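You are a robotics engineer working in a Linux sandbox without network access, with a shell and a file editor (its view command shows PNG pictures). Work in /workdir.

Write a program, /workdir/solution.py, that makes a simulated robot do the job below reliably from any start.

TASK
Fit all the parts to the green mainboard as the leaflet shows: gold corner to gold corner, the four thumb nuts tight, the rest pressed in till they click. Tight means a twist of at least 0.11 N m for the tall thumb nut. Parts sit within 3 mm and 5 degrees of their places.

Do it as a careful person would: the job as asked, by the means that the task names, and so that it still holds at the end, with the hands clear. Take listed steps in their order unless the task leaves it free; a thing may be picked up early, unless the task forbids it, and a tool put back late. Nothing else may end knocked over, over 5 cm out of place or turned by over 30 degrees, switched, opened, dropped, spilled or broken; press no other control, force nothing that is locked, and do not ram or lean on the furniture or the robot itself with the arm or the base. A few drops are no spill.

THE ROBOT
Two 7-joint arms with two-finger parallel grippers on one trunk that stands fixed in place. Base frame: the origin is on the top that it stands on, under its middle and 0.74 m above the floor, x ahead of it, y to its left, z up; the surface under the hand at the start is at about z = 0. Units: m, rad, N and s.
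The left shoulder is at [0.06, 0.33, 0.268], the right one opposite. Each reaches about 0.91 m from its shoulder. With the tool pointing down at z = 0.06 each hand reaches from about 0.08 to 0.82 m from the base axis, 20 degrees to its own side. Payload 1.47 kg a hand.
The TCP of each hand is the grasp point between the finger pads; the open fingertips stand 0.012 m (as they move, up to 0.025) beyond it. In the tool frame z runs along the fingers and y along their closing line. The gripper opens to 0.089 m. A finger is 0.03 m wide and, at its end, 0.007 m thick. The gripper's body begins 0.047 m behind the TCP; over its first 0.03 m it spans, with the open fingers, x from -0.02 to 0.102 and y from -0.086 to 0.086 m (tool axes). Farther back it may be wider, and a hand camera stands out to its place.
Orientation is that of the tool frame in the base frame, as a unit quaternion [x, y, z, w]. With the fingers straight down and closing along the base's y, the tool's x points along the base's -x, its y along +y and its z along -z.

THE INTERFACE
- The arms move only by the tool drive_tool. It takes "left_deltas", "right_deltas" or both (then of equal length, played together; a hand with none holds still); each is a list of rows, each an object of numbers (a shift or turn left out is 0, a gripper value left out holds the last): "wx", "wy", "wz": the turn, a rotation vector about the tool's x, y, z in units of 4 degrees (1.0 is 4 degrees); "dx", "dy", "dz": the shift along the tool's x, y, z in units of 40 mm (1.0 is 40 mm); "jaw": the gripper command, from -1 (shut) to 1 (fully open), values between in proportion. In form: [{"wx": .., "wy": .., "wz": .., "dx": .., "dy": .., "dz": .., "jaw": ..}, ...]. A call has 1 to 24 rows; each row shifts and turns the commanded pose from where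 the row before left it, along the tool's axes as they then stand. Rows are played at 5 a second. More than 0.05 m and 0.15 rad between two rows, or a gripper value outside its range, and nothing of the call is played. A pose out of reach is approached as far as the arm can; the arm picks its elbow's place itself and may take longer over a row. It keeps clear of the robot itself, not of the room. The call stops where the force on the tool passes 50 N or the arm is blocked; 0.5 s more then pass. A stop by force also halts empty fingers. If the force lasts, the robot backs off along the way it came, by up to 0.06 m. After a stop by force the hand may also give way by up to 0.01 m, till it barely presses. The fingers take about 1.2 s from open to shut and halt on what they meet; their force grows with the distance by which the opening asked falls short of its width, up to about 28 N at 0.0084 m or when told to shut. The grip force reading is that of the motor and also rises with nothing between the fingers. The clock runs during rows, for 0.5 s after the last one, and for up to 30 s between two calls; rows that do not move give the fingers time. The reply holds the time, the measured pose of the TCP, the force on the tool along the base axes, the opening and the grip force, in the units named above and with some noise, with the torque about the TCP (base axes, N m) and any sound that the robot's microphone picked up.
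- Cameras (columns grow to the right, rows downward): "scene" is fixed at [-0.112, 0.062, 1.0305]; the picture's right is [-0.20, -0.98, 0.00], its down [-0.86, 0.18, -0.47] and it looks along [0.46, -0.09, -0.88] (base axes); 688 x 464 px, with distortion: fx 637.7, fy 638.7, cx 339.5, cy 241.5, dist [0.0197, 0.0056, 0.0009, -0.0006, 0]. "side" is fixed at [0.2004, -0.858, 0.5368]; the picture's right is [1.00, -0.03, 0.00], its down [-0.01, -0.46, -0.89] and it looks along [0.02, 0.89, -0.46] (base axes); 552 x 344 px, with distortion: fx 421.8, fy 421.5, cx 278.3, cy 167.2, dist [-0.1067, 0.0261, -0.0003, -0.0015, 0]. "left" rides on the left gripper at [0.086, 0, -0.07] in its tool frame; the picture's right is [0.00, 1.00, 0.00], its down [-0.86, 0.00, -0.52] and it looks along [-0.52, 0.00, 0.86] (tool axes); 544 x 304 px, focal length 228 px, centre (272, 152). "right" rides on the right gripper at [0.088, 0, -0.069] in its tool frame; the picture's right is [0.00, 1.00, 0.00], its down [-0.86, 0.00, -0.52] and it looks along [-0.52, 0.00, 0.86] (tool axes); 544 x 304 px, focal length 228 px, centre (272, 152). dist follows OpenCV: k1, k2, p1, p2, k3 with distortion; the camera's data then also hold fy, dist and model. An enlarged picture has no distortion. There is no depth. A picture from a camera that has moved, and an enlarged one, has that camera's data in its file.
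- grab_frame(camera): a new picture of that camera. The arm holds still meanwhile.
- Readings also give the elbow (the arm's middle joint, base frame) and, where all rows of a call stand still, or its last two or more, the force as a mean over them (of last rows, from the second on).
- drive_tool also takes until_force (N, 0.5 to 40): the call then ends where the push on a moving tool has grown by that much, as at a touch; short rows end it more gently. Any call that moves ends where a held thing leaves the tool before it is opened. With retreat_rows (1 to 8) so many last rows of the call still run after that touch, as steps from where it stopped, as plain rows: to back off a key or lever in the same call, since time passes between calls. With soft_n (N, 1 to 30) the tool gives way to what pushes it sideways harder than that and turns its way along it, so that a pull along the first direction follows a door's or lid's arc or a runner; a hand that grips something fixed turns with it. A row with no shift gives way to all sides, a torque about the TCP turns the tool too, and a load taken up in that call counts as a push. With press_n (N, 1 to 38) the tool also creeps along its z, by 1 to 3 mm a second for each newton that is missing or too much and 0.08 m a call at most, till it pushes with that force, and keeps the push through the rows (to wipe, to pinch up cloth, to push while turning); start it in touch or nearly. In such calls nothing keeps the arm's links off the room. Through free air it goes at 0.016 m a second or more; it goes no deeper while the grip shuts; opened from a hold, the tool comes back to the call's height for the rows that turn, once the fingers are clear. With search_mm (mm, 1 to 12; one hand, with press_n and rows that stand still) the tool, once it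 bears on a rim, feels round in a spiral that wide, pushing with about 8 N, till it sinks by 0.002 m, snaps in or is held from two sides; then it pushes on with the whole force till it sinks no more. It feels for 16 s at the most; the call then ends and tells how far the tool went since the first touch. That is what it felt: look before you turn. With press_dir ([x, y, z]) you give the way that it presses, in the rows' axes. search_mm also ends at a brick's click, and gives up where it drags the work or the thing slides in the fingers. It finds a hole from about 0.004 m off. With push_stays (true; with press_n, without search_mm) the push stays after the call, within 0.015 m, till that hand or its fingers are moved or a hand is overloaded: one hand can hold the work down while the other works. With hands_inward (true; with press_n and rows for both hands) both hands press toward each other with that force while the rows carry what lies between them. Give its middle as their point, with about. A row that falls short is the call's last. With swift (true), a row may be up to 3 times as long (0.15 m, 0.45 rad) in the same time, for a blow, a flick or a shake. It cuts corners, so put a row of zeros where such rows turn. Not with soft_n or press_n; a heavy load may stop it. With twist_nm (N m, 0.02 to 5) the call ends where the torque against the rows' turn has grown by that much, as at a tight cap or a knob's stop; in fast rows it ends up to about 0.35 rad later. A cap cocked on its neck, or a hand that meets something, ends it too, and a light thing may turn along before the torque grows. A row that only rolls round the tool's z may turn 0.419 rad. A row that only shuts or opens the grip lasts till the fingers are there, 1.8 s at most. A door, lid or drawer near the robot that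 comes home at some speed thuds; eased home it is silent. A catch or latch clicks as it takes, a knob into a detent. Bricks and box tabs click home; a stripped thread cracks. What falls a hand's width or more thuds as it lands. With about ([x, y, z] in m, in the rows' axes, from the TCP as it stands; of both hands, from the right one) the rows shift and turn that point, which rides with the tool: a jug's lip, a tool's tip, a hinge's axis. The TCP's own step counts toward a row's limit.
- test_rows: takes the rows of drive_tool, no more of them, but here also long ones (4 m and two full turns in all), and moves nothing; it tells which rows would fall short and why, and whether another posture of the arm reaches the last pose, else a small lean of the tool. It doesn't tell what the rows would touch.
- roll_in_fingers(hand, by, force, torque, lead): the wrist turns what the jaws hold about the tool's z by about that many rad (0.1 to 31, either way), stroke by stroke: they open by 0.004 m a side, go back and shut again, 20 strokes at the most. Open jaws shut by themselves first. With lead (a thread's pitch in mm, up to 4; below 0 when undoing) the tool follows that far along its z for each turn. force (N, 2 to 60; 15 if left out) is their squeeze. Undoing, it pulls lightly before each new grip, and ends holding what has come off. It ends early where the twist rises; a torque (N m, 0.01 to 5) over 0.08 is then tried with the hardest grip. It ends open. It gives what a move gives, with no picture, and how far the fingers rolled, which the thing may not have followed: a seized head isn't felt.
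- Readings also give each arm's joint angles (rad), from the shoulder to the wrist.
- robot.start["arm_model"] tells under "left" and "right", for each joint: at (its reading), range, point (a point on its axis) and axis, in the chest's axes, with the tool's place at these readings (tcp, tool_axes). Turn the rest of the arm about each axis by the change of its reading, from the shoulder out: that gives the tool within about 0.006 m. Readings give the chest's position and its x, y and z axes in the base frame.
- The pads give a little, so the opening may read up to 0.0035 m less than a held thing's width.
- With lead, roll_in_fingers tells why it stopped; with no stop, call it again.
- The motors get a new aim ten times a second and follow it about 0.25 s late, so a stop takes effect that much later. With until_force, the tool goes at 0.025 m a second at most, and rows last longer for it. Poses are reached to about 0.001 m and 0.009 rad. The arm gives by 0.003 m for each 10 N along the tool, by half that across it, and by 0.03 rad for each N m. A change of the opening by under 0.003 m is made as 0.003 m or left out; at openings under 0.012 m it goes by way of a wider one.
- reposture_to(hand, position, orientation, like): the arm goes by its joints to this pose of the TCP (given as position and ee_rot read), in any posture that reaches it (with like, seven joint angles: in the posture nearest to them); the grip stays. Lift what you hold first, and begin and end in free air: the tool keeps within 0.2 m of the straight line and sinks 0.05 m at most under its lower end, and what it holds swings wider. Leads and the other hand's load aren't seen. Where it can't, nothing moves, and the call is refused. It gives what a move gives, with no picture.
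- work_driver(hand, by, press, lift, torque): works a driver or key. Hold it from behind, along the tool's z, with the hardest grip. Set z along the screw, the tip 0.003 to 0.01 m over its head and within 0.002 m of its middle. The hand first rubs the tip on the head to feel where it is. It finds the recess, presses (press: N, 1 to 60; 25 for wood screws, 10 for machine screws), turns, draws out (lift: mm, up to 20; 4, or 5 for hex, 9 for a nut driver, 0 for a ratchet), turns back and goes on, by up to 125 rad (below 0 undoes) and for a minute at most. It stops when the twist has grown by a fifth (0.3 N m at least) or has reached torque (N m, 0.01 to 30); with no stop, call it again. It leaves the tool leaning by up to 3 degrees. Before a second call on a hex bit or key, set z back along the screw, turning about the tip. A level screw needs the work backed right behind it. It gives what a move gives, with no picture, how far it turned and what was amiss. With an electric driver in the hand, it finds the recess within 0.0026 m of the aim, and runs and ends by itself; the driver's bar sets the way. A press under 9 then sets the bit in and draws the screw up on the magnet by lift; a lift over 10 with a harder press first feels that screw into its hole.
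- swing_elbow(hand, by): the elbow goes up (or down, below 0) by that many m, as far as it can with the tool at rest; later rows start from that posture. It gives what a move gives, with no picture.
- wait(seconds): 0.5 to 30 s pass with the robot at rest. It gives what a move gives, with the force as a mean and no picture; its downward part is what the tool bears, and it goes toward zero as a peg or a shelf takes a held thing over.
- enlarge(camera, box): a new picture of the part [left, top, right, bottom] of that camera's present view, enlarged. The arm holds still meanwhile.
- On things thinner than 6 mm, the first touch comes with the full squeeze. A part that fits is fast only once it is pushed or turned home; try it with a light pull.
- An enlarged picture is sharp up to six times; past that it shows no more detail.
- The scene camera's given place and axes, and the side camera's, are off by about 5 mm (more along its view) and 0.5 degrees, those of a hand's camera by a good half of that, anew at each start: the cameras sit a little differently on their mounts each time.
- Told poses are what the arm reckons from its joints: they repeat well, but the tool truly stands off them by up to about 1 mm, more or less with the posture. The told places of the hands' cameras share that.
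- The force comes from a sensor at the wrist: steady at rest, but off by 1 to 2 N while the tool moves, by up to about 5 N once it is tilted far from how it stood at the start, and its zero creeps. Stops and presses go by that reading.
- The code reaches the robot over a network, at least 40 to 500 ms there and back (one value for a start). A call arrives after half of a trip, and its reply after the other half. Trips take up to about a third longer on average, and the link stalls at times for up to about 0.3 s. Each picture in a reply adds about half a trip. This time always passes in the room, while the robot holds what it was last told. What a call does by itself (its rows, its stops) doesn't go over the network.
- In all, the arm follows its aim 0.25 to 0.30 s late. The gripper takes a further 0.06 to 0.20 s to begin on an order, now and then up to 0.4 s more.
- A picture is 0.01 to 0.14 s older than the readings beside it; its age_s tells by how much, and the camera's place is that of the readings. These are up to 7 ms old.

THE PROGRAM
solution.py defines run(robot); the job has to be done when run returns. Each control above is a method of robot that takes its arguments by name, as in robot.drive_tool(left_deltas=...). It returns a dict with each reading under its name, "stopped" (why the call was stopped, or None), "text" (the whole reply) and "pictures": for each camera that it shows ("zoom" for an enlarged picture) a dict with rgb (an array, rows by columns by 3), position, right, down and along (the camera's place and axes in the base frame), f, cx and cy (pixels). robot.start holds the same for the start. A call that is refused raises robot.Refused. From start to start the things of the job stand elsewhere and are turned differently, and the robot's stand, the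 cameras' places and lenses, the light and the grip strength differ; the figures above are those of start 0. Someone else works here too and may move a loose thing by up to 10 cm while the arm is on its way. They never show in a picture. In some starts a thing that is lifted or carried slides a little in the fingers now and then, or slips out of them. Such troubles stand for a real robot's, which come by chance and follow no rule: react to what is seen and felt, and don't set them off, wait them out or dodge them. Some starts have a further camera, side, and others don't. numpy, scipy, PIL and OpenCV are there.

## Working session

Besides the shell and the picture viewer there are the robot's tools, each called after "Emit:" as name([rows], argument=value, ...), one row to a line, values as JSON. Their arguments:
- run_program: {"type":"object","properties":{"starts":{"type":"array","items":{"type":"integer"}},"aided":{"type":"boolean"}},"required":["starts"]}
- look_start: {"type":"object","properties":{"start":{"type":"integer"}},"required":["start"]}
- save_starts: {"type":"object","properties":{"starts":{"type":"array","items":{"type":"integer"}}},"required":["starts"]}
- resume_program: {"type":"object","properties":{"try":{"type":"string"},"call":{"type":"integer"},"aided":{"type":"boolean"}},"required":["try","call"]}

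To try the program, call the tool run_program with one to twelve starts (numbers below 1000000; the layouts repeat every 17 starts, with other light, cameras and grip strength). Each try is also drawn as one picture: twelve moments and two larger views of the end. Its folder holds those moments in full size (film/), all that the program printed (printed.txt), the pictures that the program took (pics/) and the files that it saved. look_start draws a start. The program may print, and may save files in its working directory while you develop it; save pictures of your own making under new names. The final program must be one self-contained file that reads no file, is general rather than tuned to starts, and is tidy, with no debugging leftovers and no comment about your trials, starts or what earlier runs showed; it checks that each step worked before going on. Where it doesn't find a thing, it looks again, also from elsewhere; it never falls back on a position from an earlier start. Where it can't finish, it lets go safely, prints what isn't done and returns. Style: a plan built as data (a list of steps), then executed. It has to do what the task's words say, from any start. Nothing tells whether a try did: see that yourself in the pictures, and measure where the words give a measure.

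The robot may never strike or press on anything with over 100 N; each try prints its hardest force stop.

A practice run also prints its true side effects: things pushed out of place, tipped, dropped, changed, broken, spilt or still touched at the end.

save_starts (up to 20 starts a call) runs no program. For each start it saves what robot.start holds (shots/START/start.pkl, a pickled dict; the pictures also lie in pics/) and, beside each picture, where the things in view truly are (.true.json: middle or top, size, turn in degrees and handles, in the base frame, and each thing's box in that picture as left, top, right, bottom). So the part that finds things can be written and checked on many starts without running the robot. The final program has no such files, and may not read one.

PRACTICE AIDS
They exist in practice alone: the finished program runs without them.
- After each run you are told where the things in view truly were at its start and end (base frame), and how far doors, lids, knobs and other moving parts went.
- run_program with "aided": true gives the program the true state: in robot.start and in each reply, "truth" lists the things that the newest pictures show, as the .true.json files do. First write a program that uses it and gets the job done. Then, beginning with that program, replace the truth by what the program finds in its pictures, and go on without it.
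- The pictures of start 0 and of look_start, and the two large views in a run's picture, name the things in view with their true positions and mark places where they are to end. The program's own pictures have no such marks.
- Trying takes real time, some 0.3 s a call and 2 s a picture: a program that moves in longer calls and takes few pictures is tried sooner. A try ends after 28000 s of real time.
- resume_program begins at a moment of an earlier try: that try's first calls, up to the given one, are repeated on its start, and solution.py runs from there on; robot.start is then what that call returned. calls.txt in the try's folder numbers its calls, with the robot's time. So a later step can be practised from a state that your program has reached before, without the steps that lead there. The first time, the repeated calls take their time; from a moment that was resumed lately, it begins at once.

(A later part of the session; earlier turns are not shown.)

```bash
cd /workdir && cat src/64* src/70*
```

```text
# ---------------------------------------------------------------------------
# Finding the parts
# ---------------------------------------------------------------------------

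NEAR_SPOTS = [(x, y) for x in (-300, -100, 100, 300) for y in (-120, 100)]
FAR_SPOTS = [(x, y) for x in (-500, -300, -100, 100, 300, 500) for y in (-300, -120, 100, 300)
             if (x, y) not in NEAR_SPOTS]
SURE, PLAUSIBLE = 0.38, 0.25


def best_sighting(bench, kind, charts):
    """The merit and the pose of the likeliest part of this kind on the charts."""
    shape, others = kind.shape, bench.things()
    places = [(score, T, chart.view) for chart in charts if chart.pitch == kind.pitch
              and (chart.layer(kind.colour) > 0).sum() * chart.pitch ** 2 > 0.04 * shape.radius ** 2
              for score, T in chart.search(shape, shift(*chart.centre[:2], 10) @ kind.stances(False), 3)]
    tried, best = [], (0.0, None)
    for _, T, view in sorted(places, key=lambda place: -place[0]):
        centre = apply(T, shape.centre)
        if len(tried) == 28:
            break
        if (sum(np.linalg.norm(centre - p) < 12 for p in tried) >= 4
                or any(k is kind and np.linalg.norm((centre - p)[:2]) < 12 for k, p in bench.mirages)):
            continue
        tried.append(centre)
        T = shift(*view.cast(centre, centre[2] - 10 + bench.level(centre)) - centre) @ T
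        T = fit(shape, T, [view], (3, 3, 1, 12, 12, 6), (2.5, 1.5, 1.0, 0.6), most=120)
        if not impossible(bench, kind, T, bench.parts):
            best = max(best, (merit(shape, T, [view], others), T), key=lambda item: item[0])
    return best


def clash(kind, T, part):
    """Whether a part of this kind at T would take the room of the known part."""
    points = apply(inverse(part.pose) @ T, kind.body.balls[:, :3])
    return (part.kind.body.distance(points) < 2).mean() > 0.3


def impossible(bench, kind, T, parts):
    """Whether a part of this kind at T would be in the bench, in a holder or in one of the parts."""
    middle = apply(inverse(bench.board) @ T, kind.body.centre)
    return (apply(T, kind.body.wire)[:, 2].min() < -5 or HOLDERS.distance(middle) < 1
            or any(clash(kind, T, part) for part in parts))


def scan(bench, views, least, on_board=False):
    """Add those of the missing parts that the pictures show at least so clearly."""
    bare = (MAT, HOLDERS, BOARD, TRAY) if on_board else (MAT, HOLDERS)
    known = [thing for thing in bench.things() if thing[0] not in bare]
    kinds = [kind for kind in KINDS if bench.missing(kind) > 0]
    charts = [Chart(view, looked_at(view, 20), 170, pitch).cover(known)
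              for pitch in {kind.pitch for kind in kinds} for view in views]
    for kind in kinds:
        if kind in (NARROW_SINK, NUT):
            charts = [chart.cover([(HOLDERS, bench.board)]) for chart in charts]
        while bench.missing(kind) > 0:
            score, T = best_sighting(bench, kind, charts)
            say('SIGHT', kind.name, f'{score:.2f}', '' if T is None else bf(T))  # DEV
            if score < least:
                break
            bench.parts.append(Part(kind, T))
            charts = [chart.cover([(kind.body, T)]) for chart in charts]


def survey(bench, spots=NEAR_SPOTS):
    """Look from above: forget the parts that have gone, and add those that are missing."""
    for hand in bench.hands:
        hand.stand_by()
    views = [photograph(bench, None, apply(bench.board, (*at, 10)), 300) for at in spots]
    for part in bench.loose():
        shape, others = part.kind.shape, bench.things([part])
        view = max(views, key=lambda v: judge(shape, part.pose, [v], others)[2])
        T = fit(shape, part.pose, [view], (2, 2, 1, 3, 3, 3), others=others)
        if judge(shape, T, [view], others)[2] > 0.6 and merit(shape, T, [view], others) < PLAUSIBLE:
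            bench.parts.remove(part)
    scan(bench, views, SURE)
    return views


def sweep(bench, spots, done, least=SURE, on_board=False):
    """Look over these spots with the hands' cameras, till done says that it is enough."""
    for at in spots:
        if done():
            break
        point = apply(bench.board, (*at, 20))
        hand = nearer_hand(bench, point)
        with suppress(Setback):
            hand.other.stand_by()
            scan(bench, [look(hand, point + 50 * np.array([X, Y, -X, -Y]), 200, slant=12)], least, on_board)


def nearer_hand(bench, point):
    return bench.hands[int(point[1] < 0)]


def search(bench, done):
    """Look for missing parts, ever wider and closer, till done says that it is enough."""
    traces, bench.traces = bench.traces, []
    sweep(bench, traces, done, on_board=True)
    if done():
        return
    views = survey(bench)

    def hidden_share(at):
        points = apply(bench.board, [(at[0] + x, at[1] + y, 10) for x in range(-90, 91, 30) for y in range(-60, 61, 30)])
        return 1 - np.any([view.shows(points, [(TRUNK, np.eye(4))]) for view in views], 0).mean()

    spots = sorted(((x, y) for x in (300, 150, 0, -150, -300) for y in (-160, -20, 120)),
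                   key=lambda at: -hidden_share(at))
    for stage in (lambda: sweep(bench, [at for at in spots if hidden_share(at) > 0.1], done),
                  lambda: scan(bench, views, SURE, True), lambda: scan(bench, views, PLAUSIBLE),
                  lambda: sweep(bench, spots, done, on_board=True), lambda: survey(bench, FAR_SPOTS),
                  lambda: sweep(bench, FAR_SPOTS, done), bench.mirages.clear):
        if not done():
            stage()


def meeting_point(views, points):
    """Where the two lines of sight through the points come closest, and by how much they miss."""
    a, b = (unit(point - view.eye) for view, point in zip(views, points))
    between, cosine = views[1].eye - views[0].eye, a @ b
    near = views[0].eye + a * (between @ (a - cosine * b)) / (1 - cosine ** 2)
    far = views[1].eye + b * (between @ (cosine * a - b)) / (1 - cosine ** 2)
    return (near + far) / 2, np.linalg.norm(near - far)


def guesses(bench, part, views):
    """Poses near the part's own that two pictures suggest, the best first."""
    kind, centre = part.kind, part.centre
    charts = [Chart(view, centre, kind.shape.radius + 30, 0.85 * kind.pitch) for view in views[:2]]
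    found = []
    for T in kind.stances(True):
        T = shift(*centre - apply(T, kind.shape.centre)) @ T
        for (first, A), (second, B) in itertools.product(*(
                chart.places(kind.shape, T, 1 + (kind in (NUT, MEMORY)), 60) for chart in charts)):
            point, miss = meeting_point(views[:2], [apply(P, kind.shape.centre) for P in (A, B)])
            score = first + second - 0.025 * miss - 0.004 * np.linalg.norm(point - centre)
            found.append((score, shift(*point - centre) @ T))
    return [T for _, T in sorted(found, key=lambda item: -item[0])]


def polish(shape, T, views, others, rng, spread=(2.2, 2.2, 2.2, 4, 4, 4), patience=14, pivot=None):
    """Jolt a fitted pose out of false rests, such as one fin further on; its merit and pose."""
    best, left = (merit(shape, T, views, others), T), patience
    pivot = T @ shift(*shape.centre) if pivot is None else pivot
    reaches = (2.5, 1.5, 0.8, 0.5)[max(spread[:3]) < 4:]
    while left:
        v = 1.5 * rng.normal(size=6) * spread * np.repeat([1, np.pi / 180], 3) * (rng.random(6) < 0.45)
        T = fit(shape, pivot @ step_pose(v) @ inverse(pivot) @ best[1], views, spread, reaches, others, pivot, 120)
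        back = apply(T, shape.wire[::9]) - apply(best[1], shape.wire[::9])
        score = merit(shape, T, views, others) if np.abs(back).max() > 0.5 else 0
        left = patience if score > best[0] + 0.01 else left - 1
        best = max(best, (score, T), key=lambda item: item[0])
    return best


def marked_way(kind, T, views, others):
    """Of the poses that look like T, the one that has the kind's coloured mark where it is seen."""
    if kind.guises == 1:
        return T
    mark = Shape(kind.solids[-1:])

    def agreement(P):
        points = [apply(P, mark.patches(apply(inverse(P), view.eye), 40)[0]) for view in views]
        seen = np.concatenate([view.looks(p, mark.colour[0])[view.shows(p, others)]
                               for view, p in zip(views, points)])
        return (seen.sum() + 1) / (len(seen) + 3)

    return max((T @ turn(Z, 360 * k / kind.guises) for k in range(kind.guises)), key=agreement)


def pinpoint(bench, part, views, settled=(), enough=1.0):
    """Set the part's pose as the pictures have it, and tell how well they bear it out.

    It cannot be where a settled part is. A first fit that is good enough ends the search.
    """
    kind, others = part.kind, bench.things([part])

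    def rated(T):
        barred = impossible(bench, kind, T, settled)
        moved = length(apply(T, kind.shape.centre) - part.centre)
        return 0.0 if barred else merit(kind.shape, T, views, others) * min(1.0, 1.1 - moved / 100), T

    def tried(T):
        return rated(fit(kind.shape, T, views, (3, 3, 3, 10, 10, 10), (2.5, 2, 1.3, 0.8, 0.5), others, most=120))

    results = [tried(part.pose)]
    if results[0][0] < enough:
        starts = []
        for T in guesses(bench, part, views)[:150]:
            if len(starts) < 14 and not any(clash(kind, T, p) for p in settled) and all(
                    angle_between(T, S) > 14 or distance(T, S) > 8 for S in starts):
                starts.append(T)
        results = sorted(results + [tried(T) for T in starts], key=lambda result: -result[0])
    results += [rated(polish(kind.shape, results[0][1], views, others, bench.rng)[1])]
    score, T = max(results, key=lambda result: result[0])
    say('PIN', kind.name, np.array([r[0] for r in results[:6]]), f'-> {score:.2f}', bf(T))  # DEV
    if score > PLAUSIBLE:
        part.pose = fit(kind.shape, marked_way(kind, T, views, others), views, (1, 1, 1, 4, 4, 4),
                        (0.6, 0.4, 0.35), others, most=400)
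    return score


def examine(hand, part):
    """Take a close look at a loose part and at those next to it."""
    bench, views = hand.bench, []
    size = 2 * part.kind.shape.radius + 70
    for slant in (20, 35, 35):
        views.insert(0, look(hand, apply(part.pose, shuffled(part.kind.body.wire)[:30]), size, views, slant, [part]))
        score = len(views) > 1 and pinpoint(bench, part, views)
        if score > SURE:
            break
    if score < PLAUSIBLE:
        bench.lose(part)
        bench.mirages.append((part.kind, part.centre))
        raise Setback(f"the {part.kind.name} is not where it was seen")
    settled = [part]
    for other in bench.loose():
        if other is not part and gap(other.kind.body, other.pose, [(part.kind.body, part.pose)], 35) < 35:
            if judge(other.kind.shape, other.pose, views, bench.things([other]))[2] > 0.4:
                if pinpoint(bench, other, views, settled, enough=0.5) > PLAUSIBLE:
                    settled.append(other)
    return views
# ---------------------------------------------------------------------------
# Choosing how to hold a part
# ---------------------------------------------------------------------------

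MOST_LEAN = {"lay": 16, "press": 16, "click": 46, "screw": 46}
HAND_OVER_COST, MOVING_COST = 3.0, 7.0


@dataclass(eq=False)
class Approach:
    """Grasps that share one attitude R of the tool, in the part's frame.

    The part takes up the span between the jaws; if they come askew it may turn and give way
    down to the least width. For each grasp there is the TCP's place, the cost of its weakness,
    and how far off the part's upright axis the pads bear.
    """
    R: np.ndarray
    span: float
    least: float
    places: np.ndarray
    costs: np.ndarray
    levers: np.ndarray

    @property
    def askew(self):
        return self.span > self.least + 0.01

    def feelers(self, width, which):
        """For each of these grasps, the points of the fingers that are likeliest to meet something."""
        return self.places[which, None] + finger_points(width) @ self.R.T


@dataclass
class Grasp:
    """G is the tool's pose in the part's frame.

    For each of the sites that it was chosen for, it has the arm's posture and the opening
    with which the jaws come or go.
    """
    cost: float
    hand: Hand
    approach: Approach
    G: np.ndarray
    sites: list
    joints: list
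    openings: list

    @property
    def span(self):
        return self.approach.span


def lattice(*ticks):
    return np.stack(np.meshgrid(*ticks), -1).reshape(-1, len(ticks))


def lean(R):
    """The angle of the tool's z from straight down."""
    return np.degrees(np.arccos(np.clip(-R[2, 2], -1, 1)))


def opening_for(span, margin):
    return float(np.clip(span + 2 * margin, 13.0, FULL_OPENING))


@lru_cache(None)
def finger_points(width):
    w, t = width / 2, tip(width)
    return np.vstack([lattice(np.linspace(-PAD_HALF, PAD_HALF, 5), [-w - 7, -w, w, w + 7], [t]),
                      lattice([-PAD_HALF, PAD_HALF], [-w - 3.5, w + 3.5], t - np.array([8, 18, 30, 41])),
                      lattice([-8, 8], [-w - 13.5, w + 13.5], [t - 8])])


def flat_approaches(kind, solid, axis, skew):
    """The approaches to one pair of faces of a solid, from all round, turned by the skew."""
    grip = Shape([solid])
    plane, half = np.delete(np.eye(3), axis, 0), np.delete(grip.half[0], axis)
    edge, across = (half < 1) | [grip.round[0], False], np.eye(3)[axis] * grip.half[0]
    face = lattice(*([0.0] if is_edge else np.linspace(-h, h, 21) for h, is_edge in zip(half, edge)))
    inside = np.where(edge, 99, half - np.abs(face)).min(1)
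    steps = np.clip(half / 5, 1.0, 6.0)
    tips = lattice(*(s * np.arange(-((h + 17) // s), (h + 17) // s + 1) for h, s in zip(half, steps)))
    y = skew[:, axis]
    span, face = 2 * np.abs(y) @ grip.half[0], grip.mid[0] + face @ plane
    tips, t = grip.mid[0] + tips @ plane @ skew.T, tip(span)
    pads = lattice(np.linspace(-1, 1, 6) * (PAD_HALF + 1.5), [-span / 2 - 1, span / 2 + 1],
                   t + 1.5 - np.r_[0:30:2.5, 30:70:7])
    for angle in np.radians(np.arange(0, 360, 15)):
        z = skew @ (np.cos(angle) * plane[0] + np.sin(angle) * plane[1])
        R = np.stack([np.cross(y, z), y, z], 1)
        depth, aside = ((tips @ e)[:, None] - face @ e for e in (z, R[:, 0]))
        within = np.minimum(np.minimum(depth, 41 - depth) - abs(across @ z),
                            PAD_HALF - np.abs(aside) - abs(across @ R[:, 0]))
        bite = 2 * np.minimum(within, inside).max(1)
        keep = np.flatnonzero((bite > 2.9) & (depth.max(1) < t + 40))
        keep = keep[kind.body.nearness((tips[keep] - t * z)[:, None] + pads @ R.T, 1.0).min(1) > 0.9]
        share = (within[keep] > 0) / (within[keep] > 0).sum(1, keepdims=True)
        middle = share @ face
        spread = np.sqrt(np.abs(share @ dot(face, face) - dot(middle, middle))) + 1
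        costs = ((5 / bite[keep]) ** 2 + np.abs(dot(share, aside[keep])) / 40 + dot(share, depth[keep]) / 20
                 + kind.mass * length(middle - kind.body.centre) / spread)
        if len(keep):
            yield Approach(R, span, grip.extent[axis], tips[keep] - t * z, costs, length(middle[:, :2]))


@lru_cache(None)
def approaches(kind, askew=0):
    """All the ways to hold a part of this kind, with the jaws square or so many degrees askew."""
    found = []
    for rank, (solid, axis) in enumerate(kind.grips):
        spins = [rotation(Z, a) for a in range(0, 180 if solid[7] else 1, 15)]
        axes = [e for e in np.delete(np.eye(3), axis, 0) if not (solid[7] and e[2])]
        skews = [rotation(e, a) for e in axes for a in (-askew, askew)] if askew else [np.eye(3)]
        flat = [a for skew in skews for a in flat_approaches(kind, solid, axis, skew)]
        for a, S, flip in itertools.product(flat, spins, (0, 180)):
            found.append(replace(a, R=S @ a.R @ rotation(Z, flip), places=a.places @ S.T,
                                 costs=a.costs + 0.15 * rank))
    return found


def crowding(fixed, loose=3.0):
    """The cost of passing at these gaps by things that are fixed and by things that can yield."""
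    cost = 0.25 * np.maximum(2.5 - fixed, 0) ** 2 + 0.2 * np.maximum(3 - loose, 0) ** 2
    return np.where((fixed > 0.2) & (loose > -4), cost + 3 * np.maximum(1 - fixed, 0), np.inf)


class Site:
    """A pose T of a part, and what it costs to have the fingers round the part there."""

    def __init__(self, bench, parts, T, margins, arms):
        self.parts, self.T, self.margins, self.arms, self.estimates = parts, T, margins, arms, {}
        self.fixed = bench.things(parts + bench.loose())
        self.loose = [(p.kind.body, p.pose) for p in bench.loose() if p not in parts]

    def arm(self, hand, approach):
        """The hand's posture for the approach and its cost, if it can come there."""
        T = self.T @ pose(approach.R, approach.places[approach.costs.argmin()])
        key = (hand, *(T[:3, :3] + 0.00123).round(2).ravel())
        if key not in self.arms:
            found = hand.posture(T, tool=NO_TOOL, partner=hand.other.shoulder)
            tool = gripper(opening_for(approach.span, self.margins[0])).balls
            reached = found and hand.gate(T @ shift(z=-STANDOFF), found[0], -T[:3, 2], tool, hand.other.shoulder)
            self.arms[key] = (found[0], found[1] / 2) if reached else (None, np.inf)
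        return self.arms[key]

    def rough(self, approach, which=slice(None)):
        """A quick estimate of the cost for each of these grasps of the approach."""
        if approach not in self.estimates:
            up = self.T[2, :3]
            low = self.T[2, 3] + approach.places @ up + (gripper(approach.span).wire @ (up @ approach.R)).min()
            self.estimates[approach] = costs = crowding(low)
            above = np.isfinite(costs)
            if above.any():
                points = apply(self.T, approach.feelers(opening_for(approach.span, self.margins[-1]), above))
                costs[above] += crowding(*(nearness(points, things, 3.0).min(1) for things in (self.fixed, self.loose)))
        return self.estimates[approach][which]

    def cost(self, width, T):
        fixed = gap(gripper(width), T, self.fixed)
        return float(crowding(fixed, gap(gripper(width), T, self.loose) if fixed > 0 else 0))

    def exact(self, G, span):
        """The cost of the grasp G with the opening that suits it best, and that opening."""
        T, best = self.T @ G, (np.inf, 0.0)
        shut = self.cost(span, T)
        for rank, margin in enumerate(self.margins):
            opening, cost, tightness = opening_for(span, margin), shut, 0.4 * rank ** 2
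            for back in (0, 15, 40):
                if cost + tightness < best[0]:
                    cost = max(cost, self.cost(opening, T @ shift(z=-back)))
            best = min(best, (cost + tightness, opening))
        return best


class Sharing:
    """What it costs to have the fingers round a part that the other hand holds too, by G."""

    def __init__(self, G, span):
        self.G, self.span = G, span

    def arm(self, hand, approach):
        """The cost of the two grippers' bodies being close."""
        G = pose(approach.R, approach.places[approach.costs.argmin()])
        own, other = (moved_balls(T, gripper(20))[gripper(20).balls[:, 2] < -60] for T in (G, self.G))
        room = apart(own[:, :3], own[:, 3], other[:, :3], other[:, 3])
        return None, max(30 - room, 0) / 20 if room > 0 else np.inf

    def rough(self, approach, which):
        return crowding(np.minimum(*(
            nearness(approach.feelers(approach.span + own, which), [(fingers(self.span + 10 - own), self.G)], 4.0).min(1)
            for own in (0, 10))) - 1)

    def exact(self, G, span):
        least = 4.0
        for back, (A, a, B, b) in itertools.product((0, 20), ((G, span, self.G, self.span), (self.G, self.span, G, span))):
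            if least > 1:
                least = gap(gripper(opening_for(a, 5)), A @ shift(z=-back), [(gripper(b), B)], least)
        return float(crowding(least - 1)), opening_for(span, 5)


def grasping(hand, approach, costs, sites):
    """The option of using one of the approach's grasps at all of these sites."""
    for site in sites:
        yield costs.min()
        costs = costs + site.arm(hand, approach)[1]
        yield costs.min()
        which = np.flatnonzero(costs < costs.min() + 6)
        which = which[::1 + len(which) // 150] if isinstance(site, Sharing) else which
        before, costs = costs, np.full(len(costs), np.inf)
        costs[which] = before[which] + site.rough(approach, which)

    def in_full(i):
        G, cost, openings = pose(approach.R, approach.places[i]), costs[i], []
        for site in sites:
            yield cost
            extra, opening = site.exact(G, approach.span)
            cost, openings = cost + extra, openings + [opening]
        yield cost
        yield Grasp(cost, hand, approach, G, sites, [site.arm(hand, approach)[0] for site in sites], openings)

    yield from best_first(in_full(i) for i in np.argsort(costs)[:6])


def seats(bench, step):
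    """The poses in which the part is in its place."""
    ways = step.kind.symmetry or 12
    return [bench.board @ shift(*step.seat) @ turn(Z, 360 * k / ways) for k in range(ways)]


def seat_sites(bench, parts, step):
    arms = {}
    return [Site(bench, parts, T, (4.5, 2.5), arms) for T in seats(bench, step)]


def seating_costs(approach, step, leeway=0):
    """What each of the approach's grasps costs for putting the part into its socket."""
    angle = lean(approach.R)
    return approach.costs + approach.levers / 12 + (
        (angle / 30) ** 2 if angle < MOST_LEAN[step.fastening] + leeway else np.inf)


def upright_grasps(hand, step, sites):
    """For each depth, the best upright grasps with which the hand can seat the part, and their costs."""
    for a in approaches(step.kind):
        if lean(a.R) < 1:
            site = min(sites, key=lambda s: s.arm(hand, a)[1])
            costs = seating_costs(a, step) + site.rough(a) + site.arm(hand, a)[1]
            depths = a.places[:, 2].round(1)
            for depth in np.unique(depths[costs < costs.min() + 2])[::-2]:
                i = np.where(depths == depth, costs, np.inf).argmin()
                yield costs[i], Sharing(pose(a.R, a.places[i]), a.span)


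def plan_pick(bench, parts, step, whim, limit=22.0):
    """The best grasp for picking one of the parts up, so that one hand or the other can seat it.

    Failing that, it is a grasp with which to move the part to a better place.
    Whim is how far chance has a say, so that what has failed is not just done again.
    """
    sites = [Site(bench, [part], part.pose, (6.0, 3.5, 2.0), {}) for part in parts]
    sockets = seat_sites(bench, parts, step)
    takers = lru_cache(None)(lambda hand: list(upright_grasps(hand.other, step, sockets)))

    def passing(hand, site, a, costs):
        yield costs.min()
        yield from best_first(grasping(hand, a, costs + cost, [site, sharing]) for cost, sharing in takers(hand)
                              if abs(a.R[:, 1] @ sharing.G[:3, 1]) % 0.999 < 0.01)

    def picking(site, a):
        base = 0.8 * (lean(site.T[:3, :3] @ a.R) / 45) ** 2 + whim * bench.rng.random()
        direct, indirect, moving = (base + costs for costs in (
            seating_costs(a, step), a.costs + HAND_OVER_COST, a.costs + MOVING_COST))
        cheapest = moving if a.askew else np.minimum(direct, indirect)
        yield cheapest.min()
        yield (cheapest + site.rough(a)).min()
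        options = [grasping(hand, a, moving, [site]) for hand in bench.hands]
        for hand in bench.hands * (not a.askew):
            options += [grasping(hand, a, direct, [site, socket]) for socket in sockets]
            options += [passing(hand, site, a, indirect)]
        yield from best_first(options)

    def coming(askew):
        extra = askew / 20
        yield (MOVING_COST + extra) * (askew > 0)
        yield from best_first(picking(site, replace(a, costs=a.costs + extra))
                              for site in sites for a in approaches(step.kind, askew)
                              if lean(site.T[:3, :3] @ a.R) < 76)

    return choose(map(coming, (0, 12, 24, 36)), limit)


def plan_seating(hand, step):
    """How the hand can seat its part as it holds it now, if it can."""
    G = inverse(hand.hold)
    held = Approach(G[:3, :3], hand.span, hand.span, G[None, :3, 3], np.zeros(1), np.zeros(1))
    return choose(grasping(hand, held, seating_costs(held, step, 8), [site])
                  for site in seat_sites(hand.bench, [hand.held], step))


def plan_taking(giver, step):
    """The best grasp with which the other hand can take the part over and seat it."""
    sharing, sites = Sharing(inverse(giver.hold), giver.span), seat_sites(giver.bench, [giver.held], step)
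    return choose(grasping(giver.other, a, seating_costs(a, step), [sharing, site])
                  for a in approaches(step.kind) if lean(a.R) < MOST_LEAN[step.fastening] for site in sites)
```

```bash
cd /workdir && cat src/80* src/85* src/90* dev/main.py dev/devlog.py
```

```text
# ---------------------------------------------------------------------------
# Picking parts up, handing them over and putting them down
# ---------------------------------------------------------------------------

def frame_size(kind):
    return max(85.0, 1.5 * kind.shape.radius + 30)


def clarity(part, T, views, others):
    """How well the pictures bear out what they show of the part, which the fingers may half hide."""
    edges, colours, seen = judge(part.kind.shape, T, views, others)
    return edges * np.sqrt(colours) * min(1.0, seen / 0.25)


def confirm(hand, part):
    """Take a last look at the part before reaching for it."""
    shape, others = part.kind.shape, hand.bench.things([part])
    view = photograph(hand.bench, hand, part.centre, frame_size(part.kind))
    T = fit(shape, part.pose, [view], (0.8, 0.8, 0.3, 1, 1, 1), (1.5, 1.0, 0.6, 0.4), others)
    change = apply(T, shape.centre) - part.centre
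    say('CONFIRM', f'{clarity(part, T, [view], others):.2f}', np.array(judge(shape, T, [view], others)), change)  # DEV
    if judge(shape, T, [view], others)[2] > 0.25:
        if clarity(part, T, [view], others) < PLAUSIBLE or length(change) > 3:
            hand.bench.lose(part)
            raise Setback(f"the {part.kind.name} is no longer as it was seen")
        part.pose = shift(*change[:2]) @ part.pose


def close_on(hand, part, grasp):
    """Slide the open fingers round the part and take it."""
    T = part.pose @ grasp.G
    if hand.advance(T):
        hand.set_opening(0)
        if grasp.approach.least - 3.5 < hand.width < grasp.span + 2.5:
            x, _, z = (inverse(hand.pose) @ T)[:3, 3]
            hand.held, hand.hold = part, shift(x, 0, z) @ inverse(grasp.G)
            hand.span = hand.width if grasp.approach.askew else grasp.span
            return
    hand.let_go(grasp.openings[0])
    raise Setback(f"the fingers did not get round the {part.kind.name}")


def pick_up(grasp):
    hand, site = grasp.hand, grasp.sites[0]
    part, hover = site.parts[0], site.T @ grasp.G @ shift(z=-STANDOFF)
    hand.set_opening(grasp.openings[0])
    hand.enter(hover, grasp.joints[0], -hover[:3, 2])
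    hand.advance(hover)
    confirm(hand, part)
    close_on(hand, part, grasp)
    hand.slide(shift(z=14) @ hand.aim, step=3.0, rest=0)
    open_above = all(gap(shape, shift(z=z) @ T, site.fixed) > 0.5 for z in (15, 35, 55)
                     for shape, T in ((gripper(grasp.span), hand.pose), (part.kind.body, part.pose)))
    hand.withdraw(30, Z if open_above else None)


def inspect(hand, views, thorough):
    """Tell from the pictures how the hand holds its part."""
    part, others = hand.held, hand.bench.things([hand.held])
    shape, pivot = part.kind.shape, hand.pose @ shift(z=tip(hand.span) - 6)
    play = (2.2, 0.8, 2.2, 2, 6, 3)
    T = fit(shape, part.pose, views, play, (2.0, 1.3, 0.8, 0.5), others, pivot)
    first = clarity(part, T, views, others)  # DEV
    if thorough or clarity(part, T, views, others) < SURE:
        T = polish(shape, T, views, others, hand.bench.rng, play, pivot=pivot)[1]
    if clarity(part, T, views, others) < SURE:
        T = polish(shape, T, views, others, hand.bench.rng, (6, 0.8, 6, 2, 18, 8), 40, pivot)[1]
    T = fit(shape, T, views, play, (0.6, 0.4, 0.35), others, pivot, 400)
    say('INSPECT', f'{first:.2f} {clarity(part, T, views, others):.2f}', [np.array(judge(shape, T, [v], others)) for v in views], 'moved', apply(inverse(pivot) @ T @ inverse(part.pose), pivot[:3, 3]), np.degrees(pivot[:3, :3].T @ rotvec(T[:3, :3] @ part.pose[:3, :3].T)), bf(T), NN[0])  # DEV
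    if clarity(part, T, views, others) < PLAUSIBLE:
        raise Setback(f"the {part.kind.name} cannot be made out in the fingers")
    part.pose, hand.hold = T, inverse(hand.pose) @ T


def both_views(bench, part):
    return [photograph(bench, hand, part.centre, frame_size(part.kind)) for hand in bench.hands]


def meeting(giver, grasp):
    """Where to hold the part for the other hand's grasp: its pose M, and both arms' postures."""
    bench, taker, own = giver.bench, giver.other, inverse(giver.hold)
    across = unit(own[:3, 2] - grasp.G[:3, 2]) * (1 if giver.side == "left" else -1)
    level = Rotation.align_vectors([-Y], [across])[0].as_matrix()
    tool = gripper(grasp.openings[0]).balls

    def meeting_at(x, y, z, yaw, roll):
        R = rotation(Z, yaw) @ rotation(Y, roll) @ level
        M = pose(R, (x, y, z)) @ shift(*-giver.held.kind.body.centre)
        over_board = TRAY.distance(apply(inverse(bench.board), (x, y, 20))) < 30
        cost = (sum((lean(M @ G) / 70) ** 2 for G in (own, grasp.G)) + abs(yaw) / 150 + abs(y) / 500
                + z / 300 + 0.8 * over_board + 0.3 * bench.rng.random())
        yield cost
        first = giver.posture(M @ own, partner=taker.shoulder, room=CLEARANCE)
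        yield cost + first[1] / 2 if first else np.inf
        T, partner = M @ grasp.G, giver.balls(first[0])
        second = taker.posture(T, None, tool, giver.balls(first[0], NO_TOOL), CLEARANCE)
        gate = second and taker.gate(T @ shift(z=-STANDOFF), second[0], -T[:3, 2], tool, partner)
        cost += (first[1] + second[1]) / 2 if gate else np.inf
        for effort, extra in ((0, 0.0), (30, 0.5)):
            yield cost + extra
            if giver.route(first[0], effort, taker.shoulder) and taker.route(gate[1], effort, partner):
                yield SimpleNamespace(cost=cost + extra, M=M, giver=first[0], taker=second[0])

    best = choose(itertools.starmap(meeting_at, itertools.product(
        (260, 360), (-220, -110, 0, 110, 220), (150, 230), (-30, 0, 30), range(0, 360, 30))), 7.0)
    if best is None:
        raise Setback("the hands cannot meet")
    say('MEET', f'{best.cost:.1f}', bf(best.M))  # DEV
    return best


def hand_over(giver, step, grasp):
    """Pass the part to the other hand."""
    bench, taker, part = giver.bench, giver.other, giver.held
    taker.stand_by()
    taker.set_opening(grasp.openings[0])
    place = meeting(giver, grasp)
    giver.enter(place.M @ inverse(giver.hold), place.giver, Z)
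    hover = part.pose @ grasp.G @ shift(z=-STANDOFF)
    taker.enter(hover, place.taker, -hover[:3, 2])
    inspect(giver, both_views(bench, part), True)
    grasp = choose([grasping(taker, grasp.approach, seating_costs(grasp.approach, step),
                             [Sharing(inverse(giver.hold), giver.span), grasp.sites[1]])])
    if grasp is None:
        raise Setback(f"the {part.kind.name} has shifted in the fingers")
    taker.advance(part.pose @ grasp.G @ shift(z=-35))
    inspect(giver, both_views(bench, part), False)
    close_on(taker, part, grasp)
    giver.let_go(opening_for(giver.span, 5))
    giver.stand_by()


def put_down(hand):
    """Lay the part down on a free and level patch of the bench."""
    bench, part = hand.bench, hand.held
    upright = hand.pose if lean(hand.pose) < 55 else turn(X, 180)
    disc = lattice(*[np.linspace(-1, 1, 9)] * 2) * (part.kind.body.radius + 40)
    options = []
    for spot in apply(bench.board, lattice(np.arange(-280, 281, 35), np.arange(-230, 111, 34), [0])):
        level, points = bench.level(spot), spot + np.c_[disc, 0 * disc[:, 0]]
        if spot[0] > 150 and level < 20:
            blocked = nearness(points + (level + 6) * Z, bench.things([part]), 5.0) < 5
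            edge = MAT.distance(apply(inverse(bench.board), points + 5 * Z)) * (level > 0) > 0
            weight = 1 / (length(disc) + 15) ** 2
            options.append((10 * weight @ (blocked | edge) / weight.sum() + length(spot - part.centre) / 800,
                            spot + level * Z))
    for (_, spot), yaw in itertools.product(sorted(options, key=lambda option: option[0])[:12], (0, 45, -45, 90, -90, 180)):
        T = pose(rotation(Z, yaw) @ upright[:3, :3])
        points = np.vstack([apply(T @ hand.hold, part.kind.body.wire), apply(T, fingers(hand.span).wire)])
        T[:3, 3] = spot - np.r_[apply(T @ hand.hold, part.kind.body.centre)[:2], points[:, 2].min() - 1]
        found = hand.posture(shift(z=30) @ T, partner=hand.other.shoulder)
        if found and found[1] < 2.5:
            hand.enter(shift(z=30) @ T, found[0], Z)
            hand.advance(shift(z=12) @ T)
            hand.advance(shift(z=-8) @ T, step=2.0, until_force=3.0)
            return hand.let_go(opening_for(hand.span, 8))
    raise Setback(f"no place to put the {part.kind.name} down")


def fetch(bench, step, whim):
    """Find a part for the step and pick it up."""
    if bench.traces or not bench.loose(step.kind):
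        search(bench, lambda: bench.missing(step.kind) == 0)
    parts = bench.loose(step.kind)
    if not parts:
        raise Setback(f"the {step.kind.name} is not to be found")
    grasp = len(parts) > 1 and plan_pick(bench, parts, step, whim)
    part = grasp.sites[0].parts[0] if grasp else parts[bench.rng.integers(len(parts))]
    hand = grasp.hand if grasp else nearer_hand(bench, part.centre)
    hand.other.stand_by()
    examine(hand, part)
    if in_socket(bench, part, step):
        part.step = step
        return
    grasp = plan_pick(bench, [part], step, whim)
    if grasp is None:
        raise Setback(f"the fingers cannot get at the {part.kind.name}")
    say('PICK', grasp.hand.side, f'c{grasp.cost:.1f}', [type(s).__name__ for s in grasp.sites], f'tilt {lean(part.pose @ grasp.G):.0f}/{lean(grasp.G):.0f}', grasp.span, grasp.openings, apply(grasp.G, [0, 0, tip(grasp.span)]))  # DEV
    pick_up(grasp)
    if len(grasp.sites) == 1:
        put_down(grasp.hand)
        raise Setback(f"the {part.kind.name} had to be moved to a place with more room")
# ---------------------------------------------------------------------------
# Putting parts into their sockets, and fastening them
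# ---------------------------------------------------------------------------

TIGHT = 0.18
THREAD_PITCH = 0.8


def socket_depth(step):
    return step.kind.mouth - step.seat[2]


def misfit(bench, part, step):
    """How far the part is from its place: sideways, upward, and in degrees."""
    seat = min(seats(bench, step), key=lambda T: angle_between(T, part.pose))
    offset = part.pose[:3, 3] - seat[:3, 3]
    angle = angle_between(seat, part.pose) if step.kind.symmetry else lean(-part.pose)
    return length(offset[:2]), offset[2], angle


def in_socket(bench, part, step):
    aside, high, angle = misfit(bench, part, step)
    return aside < 3 and -3 < high < max(socket_depth(step) - 1.5, 3.0) and angle < 12


def board_views(bench, part):
    """Both hands' pictures of the part, squared up with the board round it."""
    views, pivot = both_views(bench, part), shift(*part.pose[:2, 3], PCB_TOP)
    for view in views:
        T = fit(BOARD, bench.board, [view], (0.8, 0.8, 0.6, 0.15, 0.15, 0.15), (1.5, 1.0, 0.6, 0.4),
                [(p.kind.body, p.pose) for p in bench.parts], pivot, 2000)
        say('ANCHOR', apply(bench.board @ inverse(T), pivot[:3, 3]) - pivot[:3, 3], f'{angle_between(T, bench.board):.2f}')  # DEV
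        view.T = bench.board @ inverse(T) @ view.T
    return views


def watch(hand, part, seat, joints):
    """Have the other hand's camera watch the part from the side as it goes down to the seat."""
    body = part.kind.body
    points = shuffled(body.wire[body.wire[:, 2] < body.low[2] + 16])[:20]
    target = np.vstack([apply(part.pose, points), apply(shift(z=8) @ seat, points)])
    find_view(hand.other, target, frame_size(part.kind), [hand.pose @ LENS], 55, [part], 260.0,
              hand.balls_at(hand.joints, joints))


def push(hand, forces):
    """Push down ever harder till there is a click; tell whether there was one.

    A loaded arm gives way outward from its base, so the push leans toward the base.
    """
    clicks = hand.bench.clicks
    way = 0.35 * unit((SHOULDER[hand.side] - hand.pose[:3, 3]) * [1, 1, 0]) - Z
    for force in forces:
        if hand.bench.clicks == clicks:
            hand.slide(shift(*way * (0.7 * force + 5)) @ hand.aim, step=0.8, until_force=force)
            if distance(hand.aim, hand.pose) > 2:
                hand.slide(hand.pose, step=4.0)
    return hand.bench.clicks > clicks


def insert(grasp, step):
    """Bring the held part into its socket, push it home if it is to click, and let go."""
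    hand, site, depth = grasp.hand, grasp.sites[0], socket_depth(step)
    bench, part, seat = hand.bench, hand.held, site.T

    def over(height, aside=(0, 0)):
        return shift(*aside, height) @ seat @ inverse(hand.hold)

    hand.enter(over(depth + 15), grasp.joints[0], Z)
    watch(hand, part, seat, grasp.joints[0])
    inspect(hand, both_views(bench, part), True)
    cost, opening = site.exact(inverse(hand.hold), hand.span)
    say('SEAT', cost, opening)  # DEV
    if angle_between(over(0), hand.pose) > 15:
        raise Setback(f"the {part.kind.name} has turned in the fingers")
    hand.advance(shift(z=(part.pose[2, 3] - seat[2, 3])) @ over(0))
    clicks = bench.clicks
    for attempt in range(6):
        hand.advance(over(depth + 4))
        inspect(hand, board_views(bench, part), attempt > 0)
        aside = bench.rng.normal(0, 0.25 * attempt, 2)
        hand.advance(over(depth + 2, aside), step=1.0)
        hand.advance(over(-6, aside), step=0.8, until_force=6.0)
        say('DOWN', np.array(misfit(bench, part, step)), bf(part.pose), depth)  # DEV
        if misfit(bench, part, step)[1] < max(depth - 2.2, 2.8):
            break
    else:
        hand.withdraw(20, Z)
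        raise Setback(f"the {part.kind.name} does not go in")
    if step.fastening == "click":
        part.fast = bench.clicks > clicks or push(hand, (15, 22))
    part.step = step
    hand.let_go(opening or opening_for(hand.span, 2.5))


def deliver(bench, step):
    """Take the part that a hand holds to its socket, by way of the other hand if need be."""
    for _ in range(2):
        hand = next(h for h in bench.hands if h.held)
        grasp = plan_seating(hand, step)
        if grasp:
            return insert(grasp, step)
        grasp = plan_taking(hand, step)
        if grasp is None:
            break
        say('TAKE', f'c{grasp.cost:.1f} tilt {lean(grasp.G):.0f}', grasp.span, apply(grasp.G, [0, 0, tip(grasp.span)]))  # DEV
        hand_over(hand, step, grasp)
    put_down(next(h for h in bench.hands if h.held))
    raise Setback(f"the {step.kind.name} has been put down, to be taken anew")


def come_over(bench, part, span, depth):
    """Bring a hand over the seated part, upright; the hand, and its pose with the tips so deep."""
    body, seat = part.kind.body, seats(bench, part.step)[0]
    top = max(s[5] for s in body.solids if s[0] < 0 < s[1] and s[2] < 0 < s[3])
    seat = min(seats(bench, part.step), key=lambda T: angle_between(T, part.pose)) if part.kind.symmetry else seat
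    site = Site(bench, [part], shift(z=misfit(bench, part, part.step)[1]) @ seat, (5.0,), {})
    long_way = np.eye(3)[body.extent[:2].argmax()]
    options = []
    for yaw, hand in itertools.product(range(0, 360, 30), bench.hands):
        R = rotation(Z, yaw) @ rotation(X, 180)
        a = Approach(R, span, span, np.array([[0, 0, top - depth + tip(span)]]), np.zeros(1), np.zeros(1))
        options.append(grasping(hand, a, a.costs + (span == 0) * (1 - abs(R[:, 1] @ long_way)), [site]))
    grasp = choose(options)
    if grasp is None:
        raise Setback(f"no hand can get at the seated {part.kind.name}")
    hand, T = grasp.hand, site.T @ grasp.G
    hand.set_opening(span and grasp.openings[0])
    hand.enter(shift(z=depth + 15) @ T, grasp.joints[0], Z)
    return hand, T


def press_home(bench, part):
    """Press on the part with the shut fingers till it clicks."""
    hand, T = come_over(bench, part, 0.0, 0.0)
    clicks = bench.clicks
    hand.advance(shift(z=4) @ T)
    hand.advance(shift(z=-8) @ T, step=0.8, until_force=5.0)
    clicked = bench.clicks > clicks or push(hand, (15, 24, 34))
    say('PRESSED', clicked, (inverse(T) @ hand.pose)[:3, 3])  # DEV
    hand.withdraw(STANDOFF, Z)
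    return hand, clicked


def screw_down(bench, part):
    """Turn the nut till it is tight."""
    hand, T = come_over(bench, part, 20.0, 11.0)
    stops = []
    for _ in range(6 * hand.advance(T)):
        reply = bench.call("roll_in_fingers", hand=hand.side, by=25.0, torque=TIGHT, lead=THREAD_PITCH)
        hand.settle(reply, hand.pose)
        stops.append("torque asked" in (reply["stopped"] or ""))
        if stops[-2:] == [True, True] or reply["stopped"] and not stops[-1]:
            break
    hand.withdraw(STANDOFF, Z)
    return hand, stops[-2:] == [True, True]


def check(bench, part):
    """See that the part is still in its socket; tell how far it stands above its place."""
    shape, others, views = part.kind.shape, bench.things([part]), board_views(bench, part)
    seat = min(seats(bench, part.step), key=lambda T: angle_between(T, part.pose))
    fits = [fit(shape, T, views, (1, 1, 1.5, 2, 2, 2), (1.5, 1.0, 0.6, 0.4), others) for T in (seat, part.pose)]
    part.pose = max(fits, key=lambda T: clarity(part, T, views, others))
    if clarity(part, part.pose, views, others) < SURE:
        part.pose = polish(shape, part.pose, views, others, bench.rng)[1]
    aside, high, angle = misfit(bench, part, part.step)
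    say('CHECK', part.kind.name, f'{clarity(part, part.pose, views, others):.2f}', bf(part.pose), np.array([aside, high, angle]), part.fast, NN[0])  # DEV
    if clarity(part, part.pose, views, others) < PLAUSIBLE or not in_socket(bench, part, part.step):
        part.step, part.fast = None, False
        raise Setback(f"the {part.kind.name} does not sit in its place")
    return high if aside < 2.2 and angle < 4 else np.inf


def fasten(bench, part):
    """Make sure that the part is in its place, and fast.

    A part that does not click under the full push, and is right down, has clicked before.
    """
    fastening = part.step.fastening
    for attempt in range(4):
        high = check(bench, part)
        if high < 1.4 and (part.fast or fastening == "lay") or high < 0.8 and attempt and fastening != "screw":
            part.fast = True
            return
        if attempt < 3:
            hand, part.fast = (screw_down if fastening == "screw" else press_home)(bench, part)
            watch(hand, part, part.pose, hand.joints)
    raise Setback(f"the {part.kind.name} does not go home")
# ---------------------------------------------------------------------------
# Carrying the plan out
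# ---------------------------------------------------------------------------

ATTEMPTS = 9


def get_clear(bench):
    """After a setback, take the hands back into free air."""
    for hand in bench.hands:
        with suppress(Setback):
            if hand.clearance(hand.joints[None])[0] < 0:
                hand.withdraw(20, Z if hand.held and not hand.other.held else None)


def fit_part(bench, step, attempt):
    """Take the step up from wherever it stands, and bring it to its end."""
    holder = next((hand for hand in bench.hands if hand.held), None)
    if holder and attempt % 3 == 2:
        put_down(holder)
    if not any(hand.held for hand in bench.hands) and not any(p.step is step for p in bench.parts):
        fetch(bench, step, 0.5 * attempt)
    if any(hand.held for hand in bench.hands):
        deliver(bench, step)
    fasten(bench, next(p for p in bench.parts if p.step is step))


def persevere(bench, action):
    """Do the action, again after each setback; tell whether it was done."""
    for attempt in range(ATTEMPTS):
        try:
            action(attempt)
            return True
        except Setback as setback:
            print(f"setback: {setback}")
            say('SETBACK', setback, NN[0])  # DEV
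            get_clear(bench)
    return False


def run(robot):
    bench = Bench(robot)
    BB[0] = bench  # DEV
    remaining = list(PLAN)
    if persevere(bench, lambda attempt: get_bearings(bench)):
        persevere(bench, lambda attempt: search(bench, lambda: len(bench.parts) == len(PLAN)))
        while remaining and persevere(bench, lambda attempt: fit_part(bench, remaining[0], attempt)):
            remaining.pop(0)
    for hand in bench.hands:
        persevere(bench, lambda attempt: hand.held and put_down(hand))
    for hand in bench.hands:
        persevere(bench, lambda attempt: hand.stand_by())
    print("not done: " + ", ".join(step.kind.name for step in remaining) if remaining else "all parts are fitted")
def dev_restore(robot,f):
    s,cams=pickle.load(open(f,'rb')); robot.start.setdefault('pictures',{})
    b=Bench(robot); BB[0]=b; b.cameras=cams; b.camera_error=s['camera_error']; b.traces=s['traces']
    b.furnish(s['board'],(LEAFLET,s['leaflet'][0]) if s['leaflet'] else (LEAFLET_ROOM,s['board']))
    b.parts=[Part(KINDS[k],T,None if i is None else PLAN[i],f) for (k,T,i),f in zip(s['parts'],s['fast'])]
    for h,d in zip(b.hands,s['hands']):
        h.__dict__.update(d); h.held=None if d['held'] is None else b.parts[d['held']]
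    return b
def mark(b,tag):
    say('=====',tag,'clock',b.reply['clock'],'pic',NN[0])
    pickle.dump((state(b),{k:{**c,'rgb':np.zeros_like(c['rgb'])[...,:1]} for k,c in b.cameras.items()}),open(f'state_{tag}.pk','wb'))
def told(b,kind):
    nm={'processor':'new processor','memory stick':'red memory stick','thumb nut':'tall thumb nut'}.get(kind.name,kind.name)
    for t in b.reply.get('truth') or []:
        if t['name']==nm: say('TRUTH',nm,apply(inverse(b.board),1000*np.array(t['centre'])).round(1),t['yaw'],t['tilt'])
def run(robot):
    global ATTEMPTS; ATTEMPTS=TRIES
    try:
        if RESUME: b=dev_restore(robot,RESUME)
        else:
            b=Bench(robot); BB[0]=b
            persevere(b,lambda a:get_bearings(b)); persevere(b,lambda a:search(b,lambda:len(b.parts)==len(PLAN)))
        bad=[]
        for i in STEPS:
            mark(b,i)
            if not persevere(b,lambda a:fit_part(b,PLAN[i],a)):
                bad.append(i)
                for hand in b.hands: persevere(b,lambda a:hand.held and put_down(hand))
            told(b,PLAN[i].kind)
        mark(b,'end')
        for hand in b.hands: persevere(b,lambda a:hand.stand_by())
        print('failed',bad,'clock',b.reply['clock'],'cpu',round(time.process_time()))
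    except Exception:
        say(traceback.format_exc()); print(traceback.format_exc()[-600:])
import pickle,time,os,traceback
cv2.setNumThreads(1)
np.set_printoptions(precision=2,suppress=True,linewidth=220)
LOGS=[None]; BB=[None]; NN=[0]
def say(*a):
    if LOGS[0] is None: LOGS[0]=open(os.environ.get('LOGF','log.txt'),'w')
    c=BB[0].reply.get('clock',0) if BB[0] else 0
    print(f'[{c:.0f}|{time.process_time():.0f}]',*a,file=LOGS[0]); LOGS[0].flush()
def bf(T):
    B=BB[0].board if BB[0] and BB[0].board is not None else np.eye(4)
    M=inverse(B)@T; return f'{M[:3,3].round(1)} r{np.degrees(rotvec(M[:3,:3])).round(1)}'
def log(hand,reply,aim):
    BB[0]=hand.bench; P=hand.pose
    extra=[l for l in reply['text'].split('\n') if l and not l.startswith(('clock','left_','right_','chest','left joints','right joints','stopped'))]
    st=(reply['stopped'] or '').replace('the force on the tool changed by as much as was asked','TOUCH').split(';')[0]
    B=hand.bench.board if hand.bench.board is not None else np.eye(4)
    say('   .',hand.side[0],apply(inverse(B),P[:3,3]).round(1),'e',(B[:3,:3].T@(P[:3,3]-aim[:3,3])).round(1),f'{angle_between(P,aim):.1f}','F',hand.reading('wrist_force'),f'w{hand.width:.1f}','q',hand.joints.round(1),st,'|'.join(extra))
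def keep(tag,obj):
    NN[0]+=1; pickle.dump(obj,open(f'{NN[0]:03d}_{tag}.pkl','wb'))
DUMP=[True]
def dump(v,hand):
    b=BB[0]
    if b is None or not DUMP[0]: return
    v.n=NN[0]+1
    keep(hand.side if hand else 'scene',dict(jpg=cv2.imencode('.png',v.rgb,[cv2.IMWRITE_PNG_COMPRESSION,1])[1],T=v.T,f=v.f,c=v.c,screens=[(s.solids,T) for s,T in v.screens],state=state(b),truth=b.reply.get('truth')))
def state(b):
    return dict(board=b.board,leaflet=[T for s,T in b.fixtures if s is LEAFLET],parts=[(KINDS.index(p.kind),p.pose,None if p.step is None else [s is p.step for s in PLAN].index(True)) for p in b.parts],
        hands=[dict(bias=h.bias,camera_error=h.camera_error,aim=h.aim,hold=h.hold,span=h.span,held=b.parts.index(h.held) if h.held else None) for h in b.hands],camera_error=b.camera_error,
        fast=[p.fast for p in b.parts],traces=b.traces,reply={k:v for k,v in b.reply.items() if k not in('pictures','truth','arm_model')})
```

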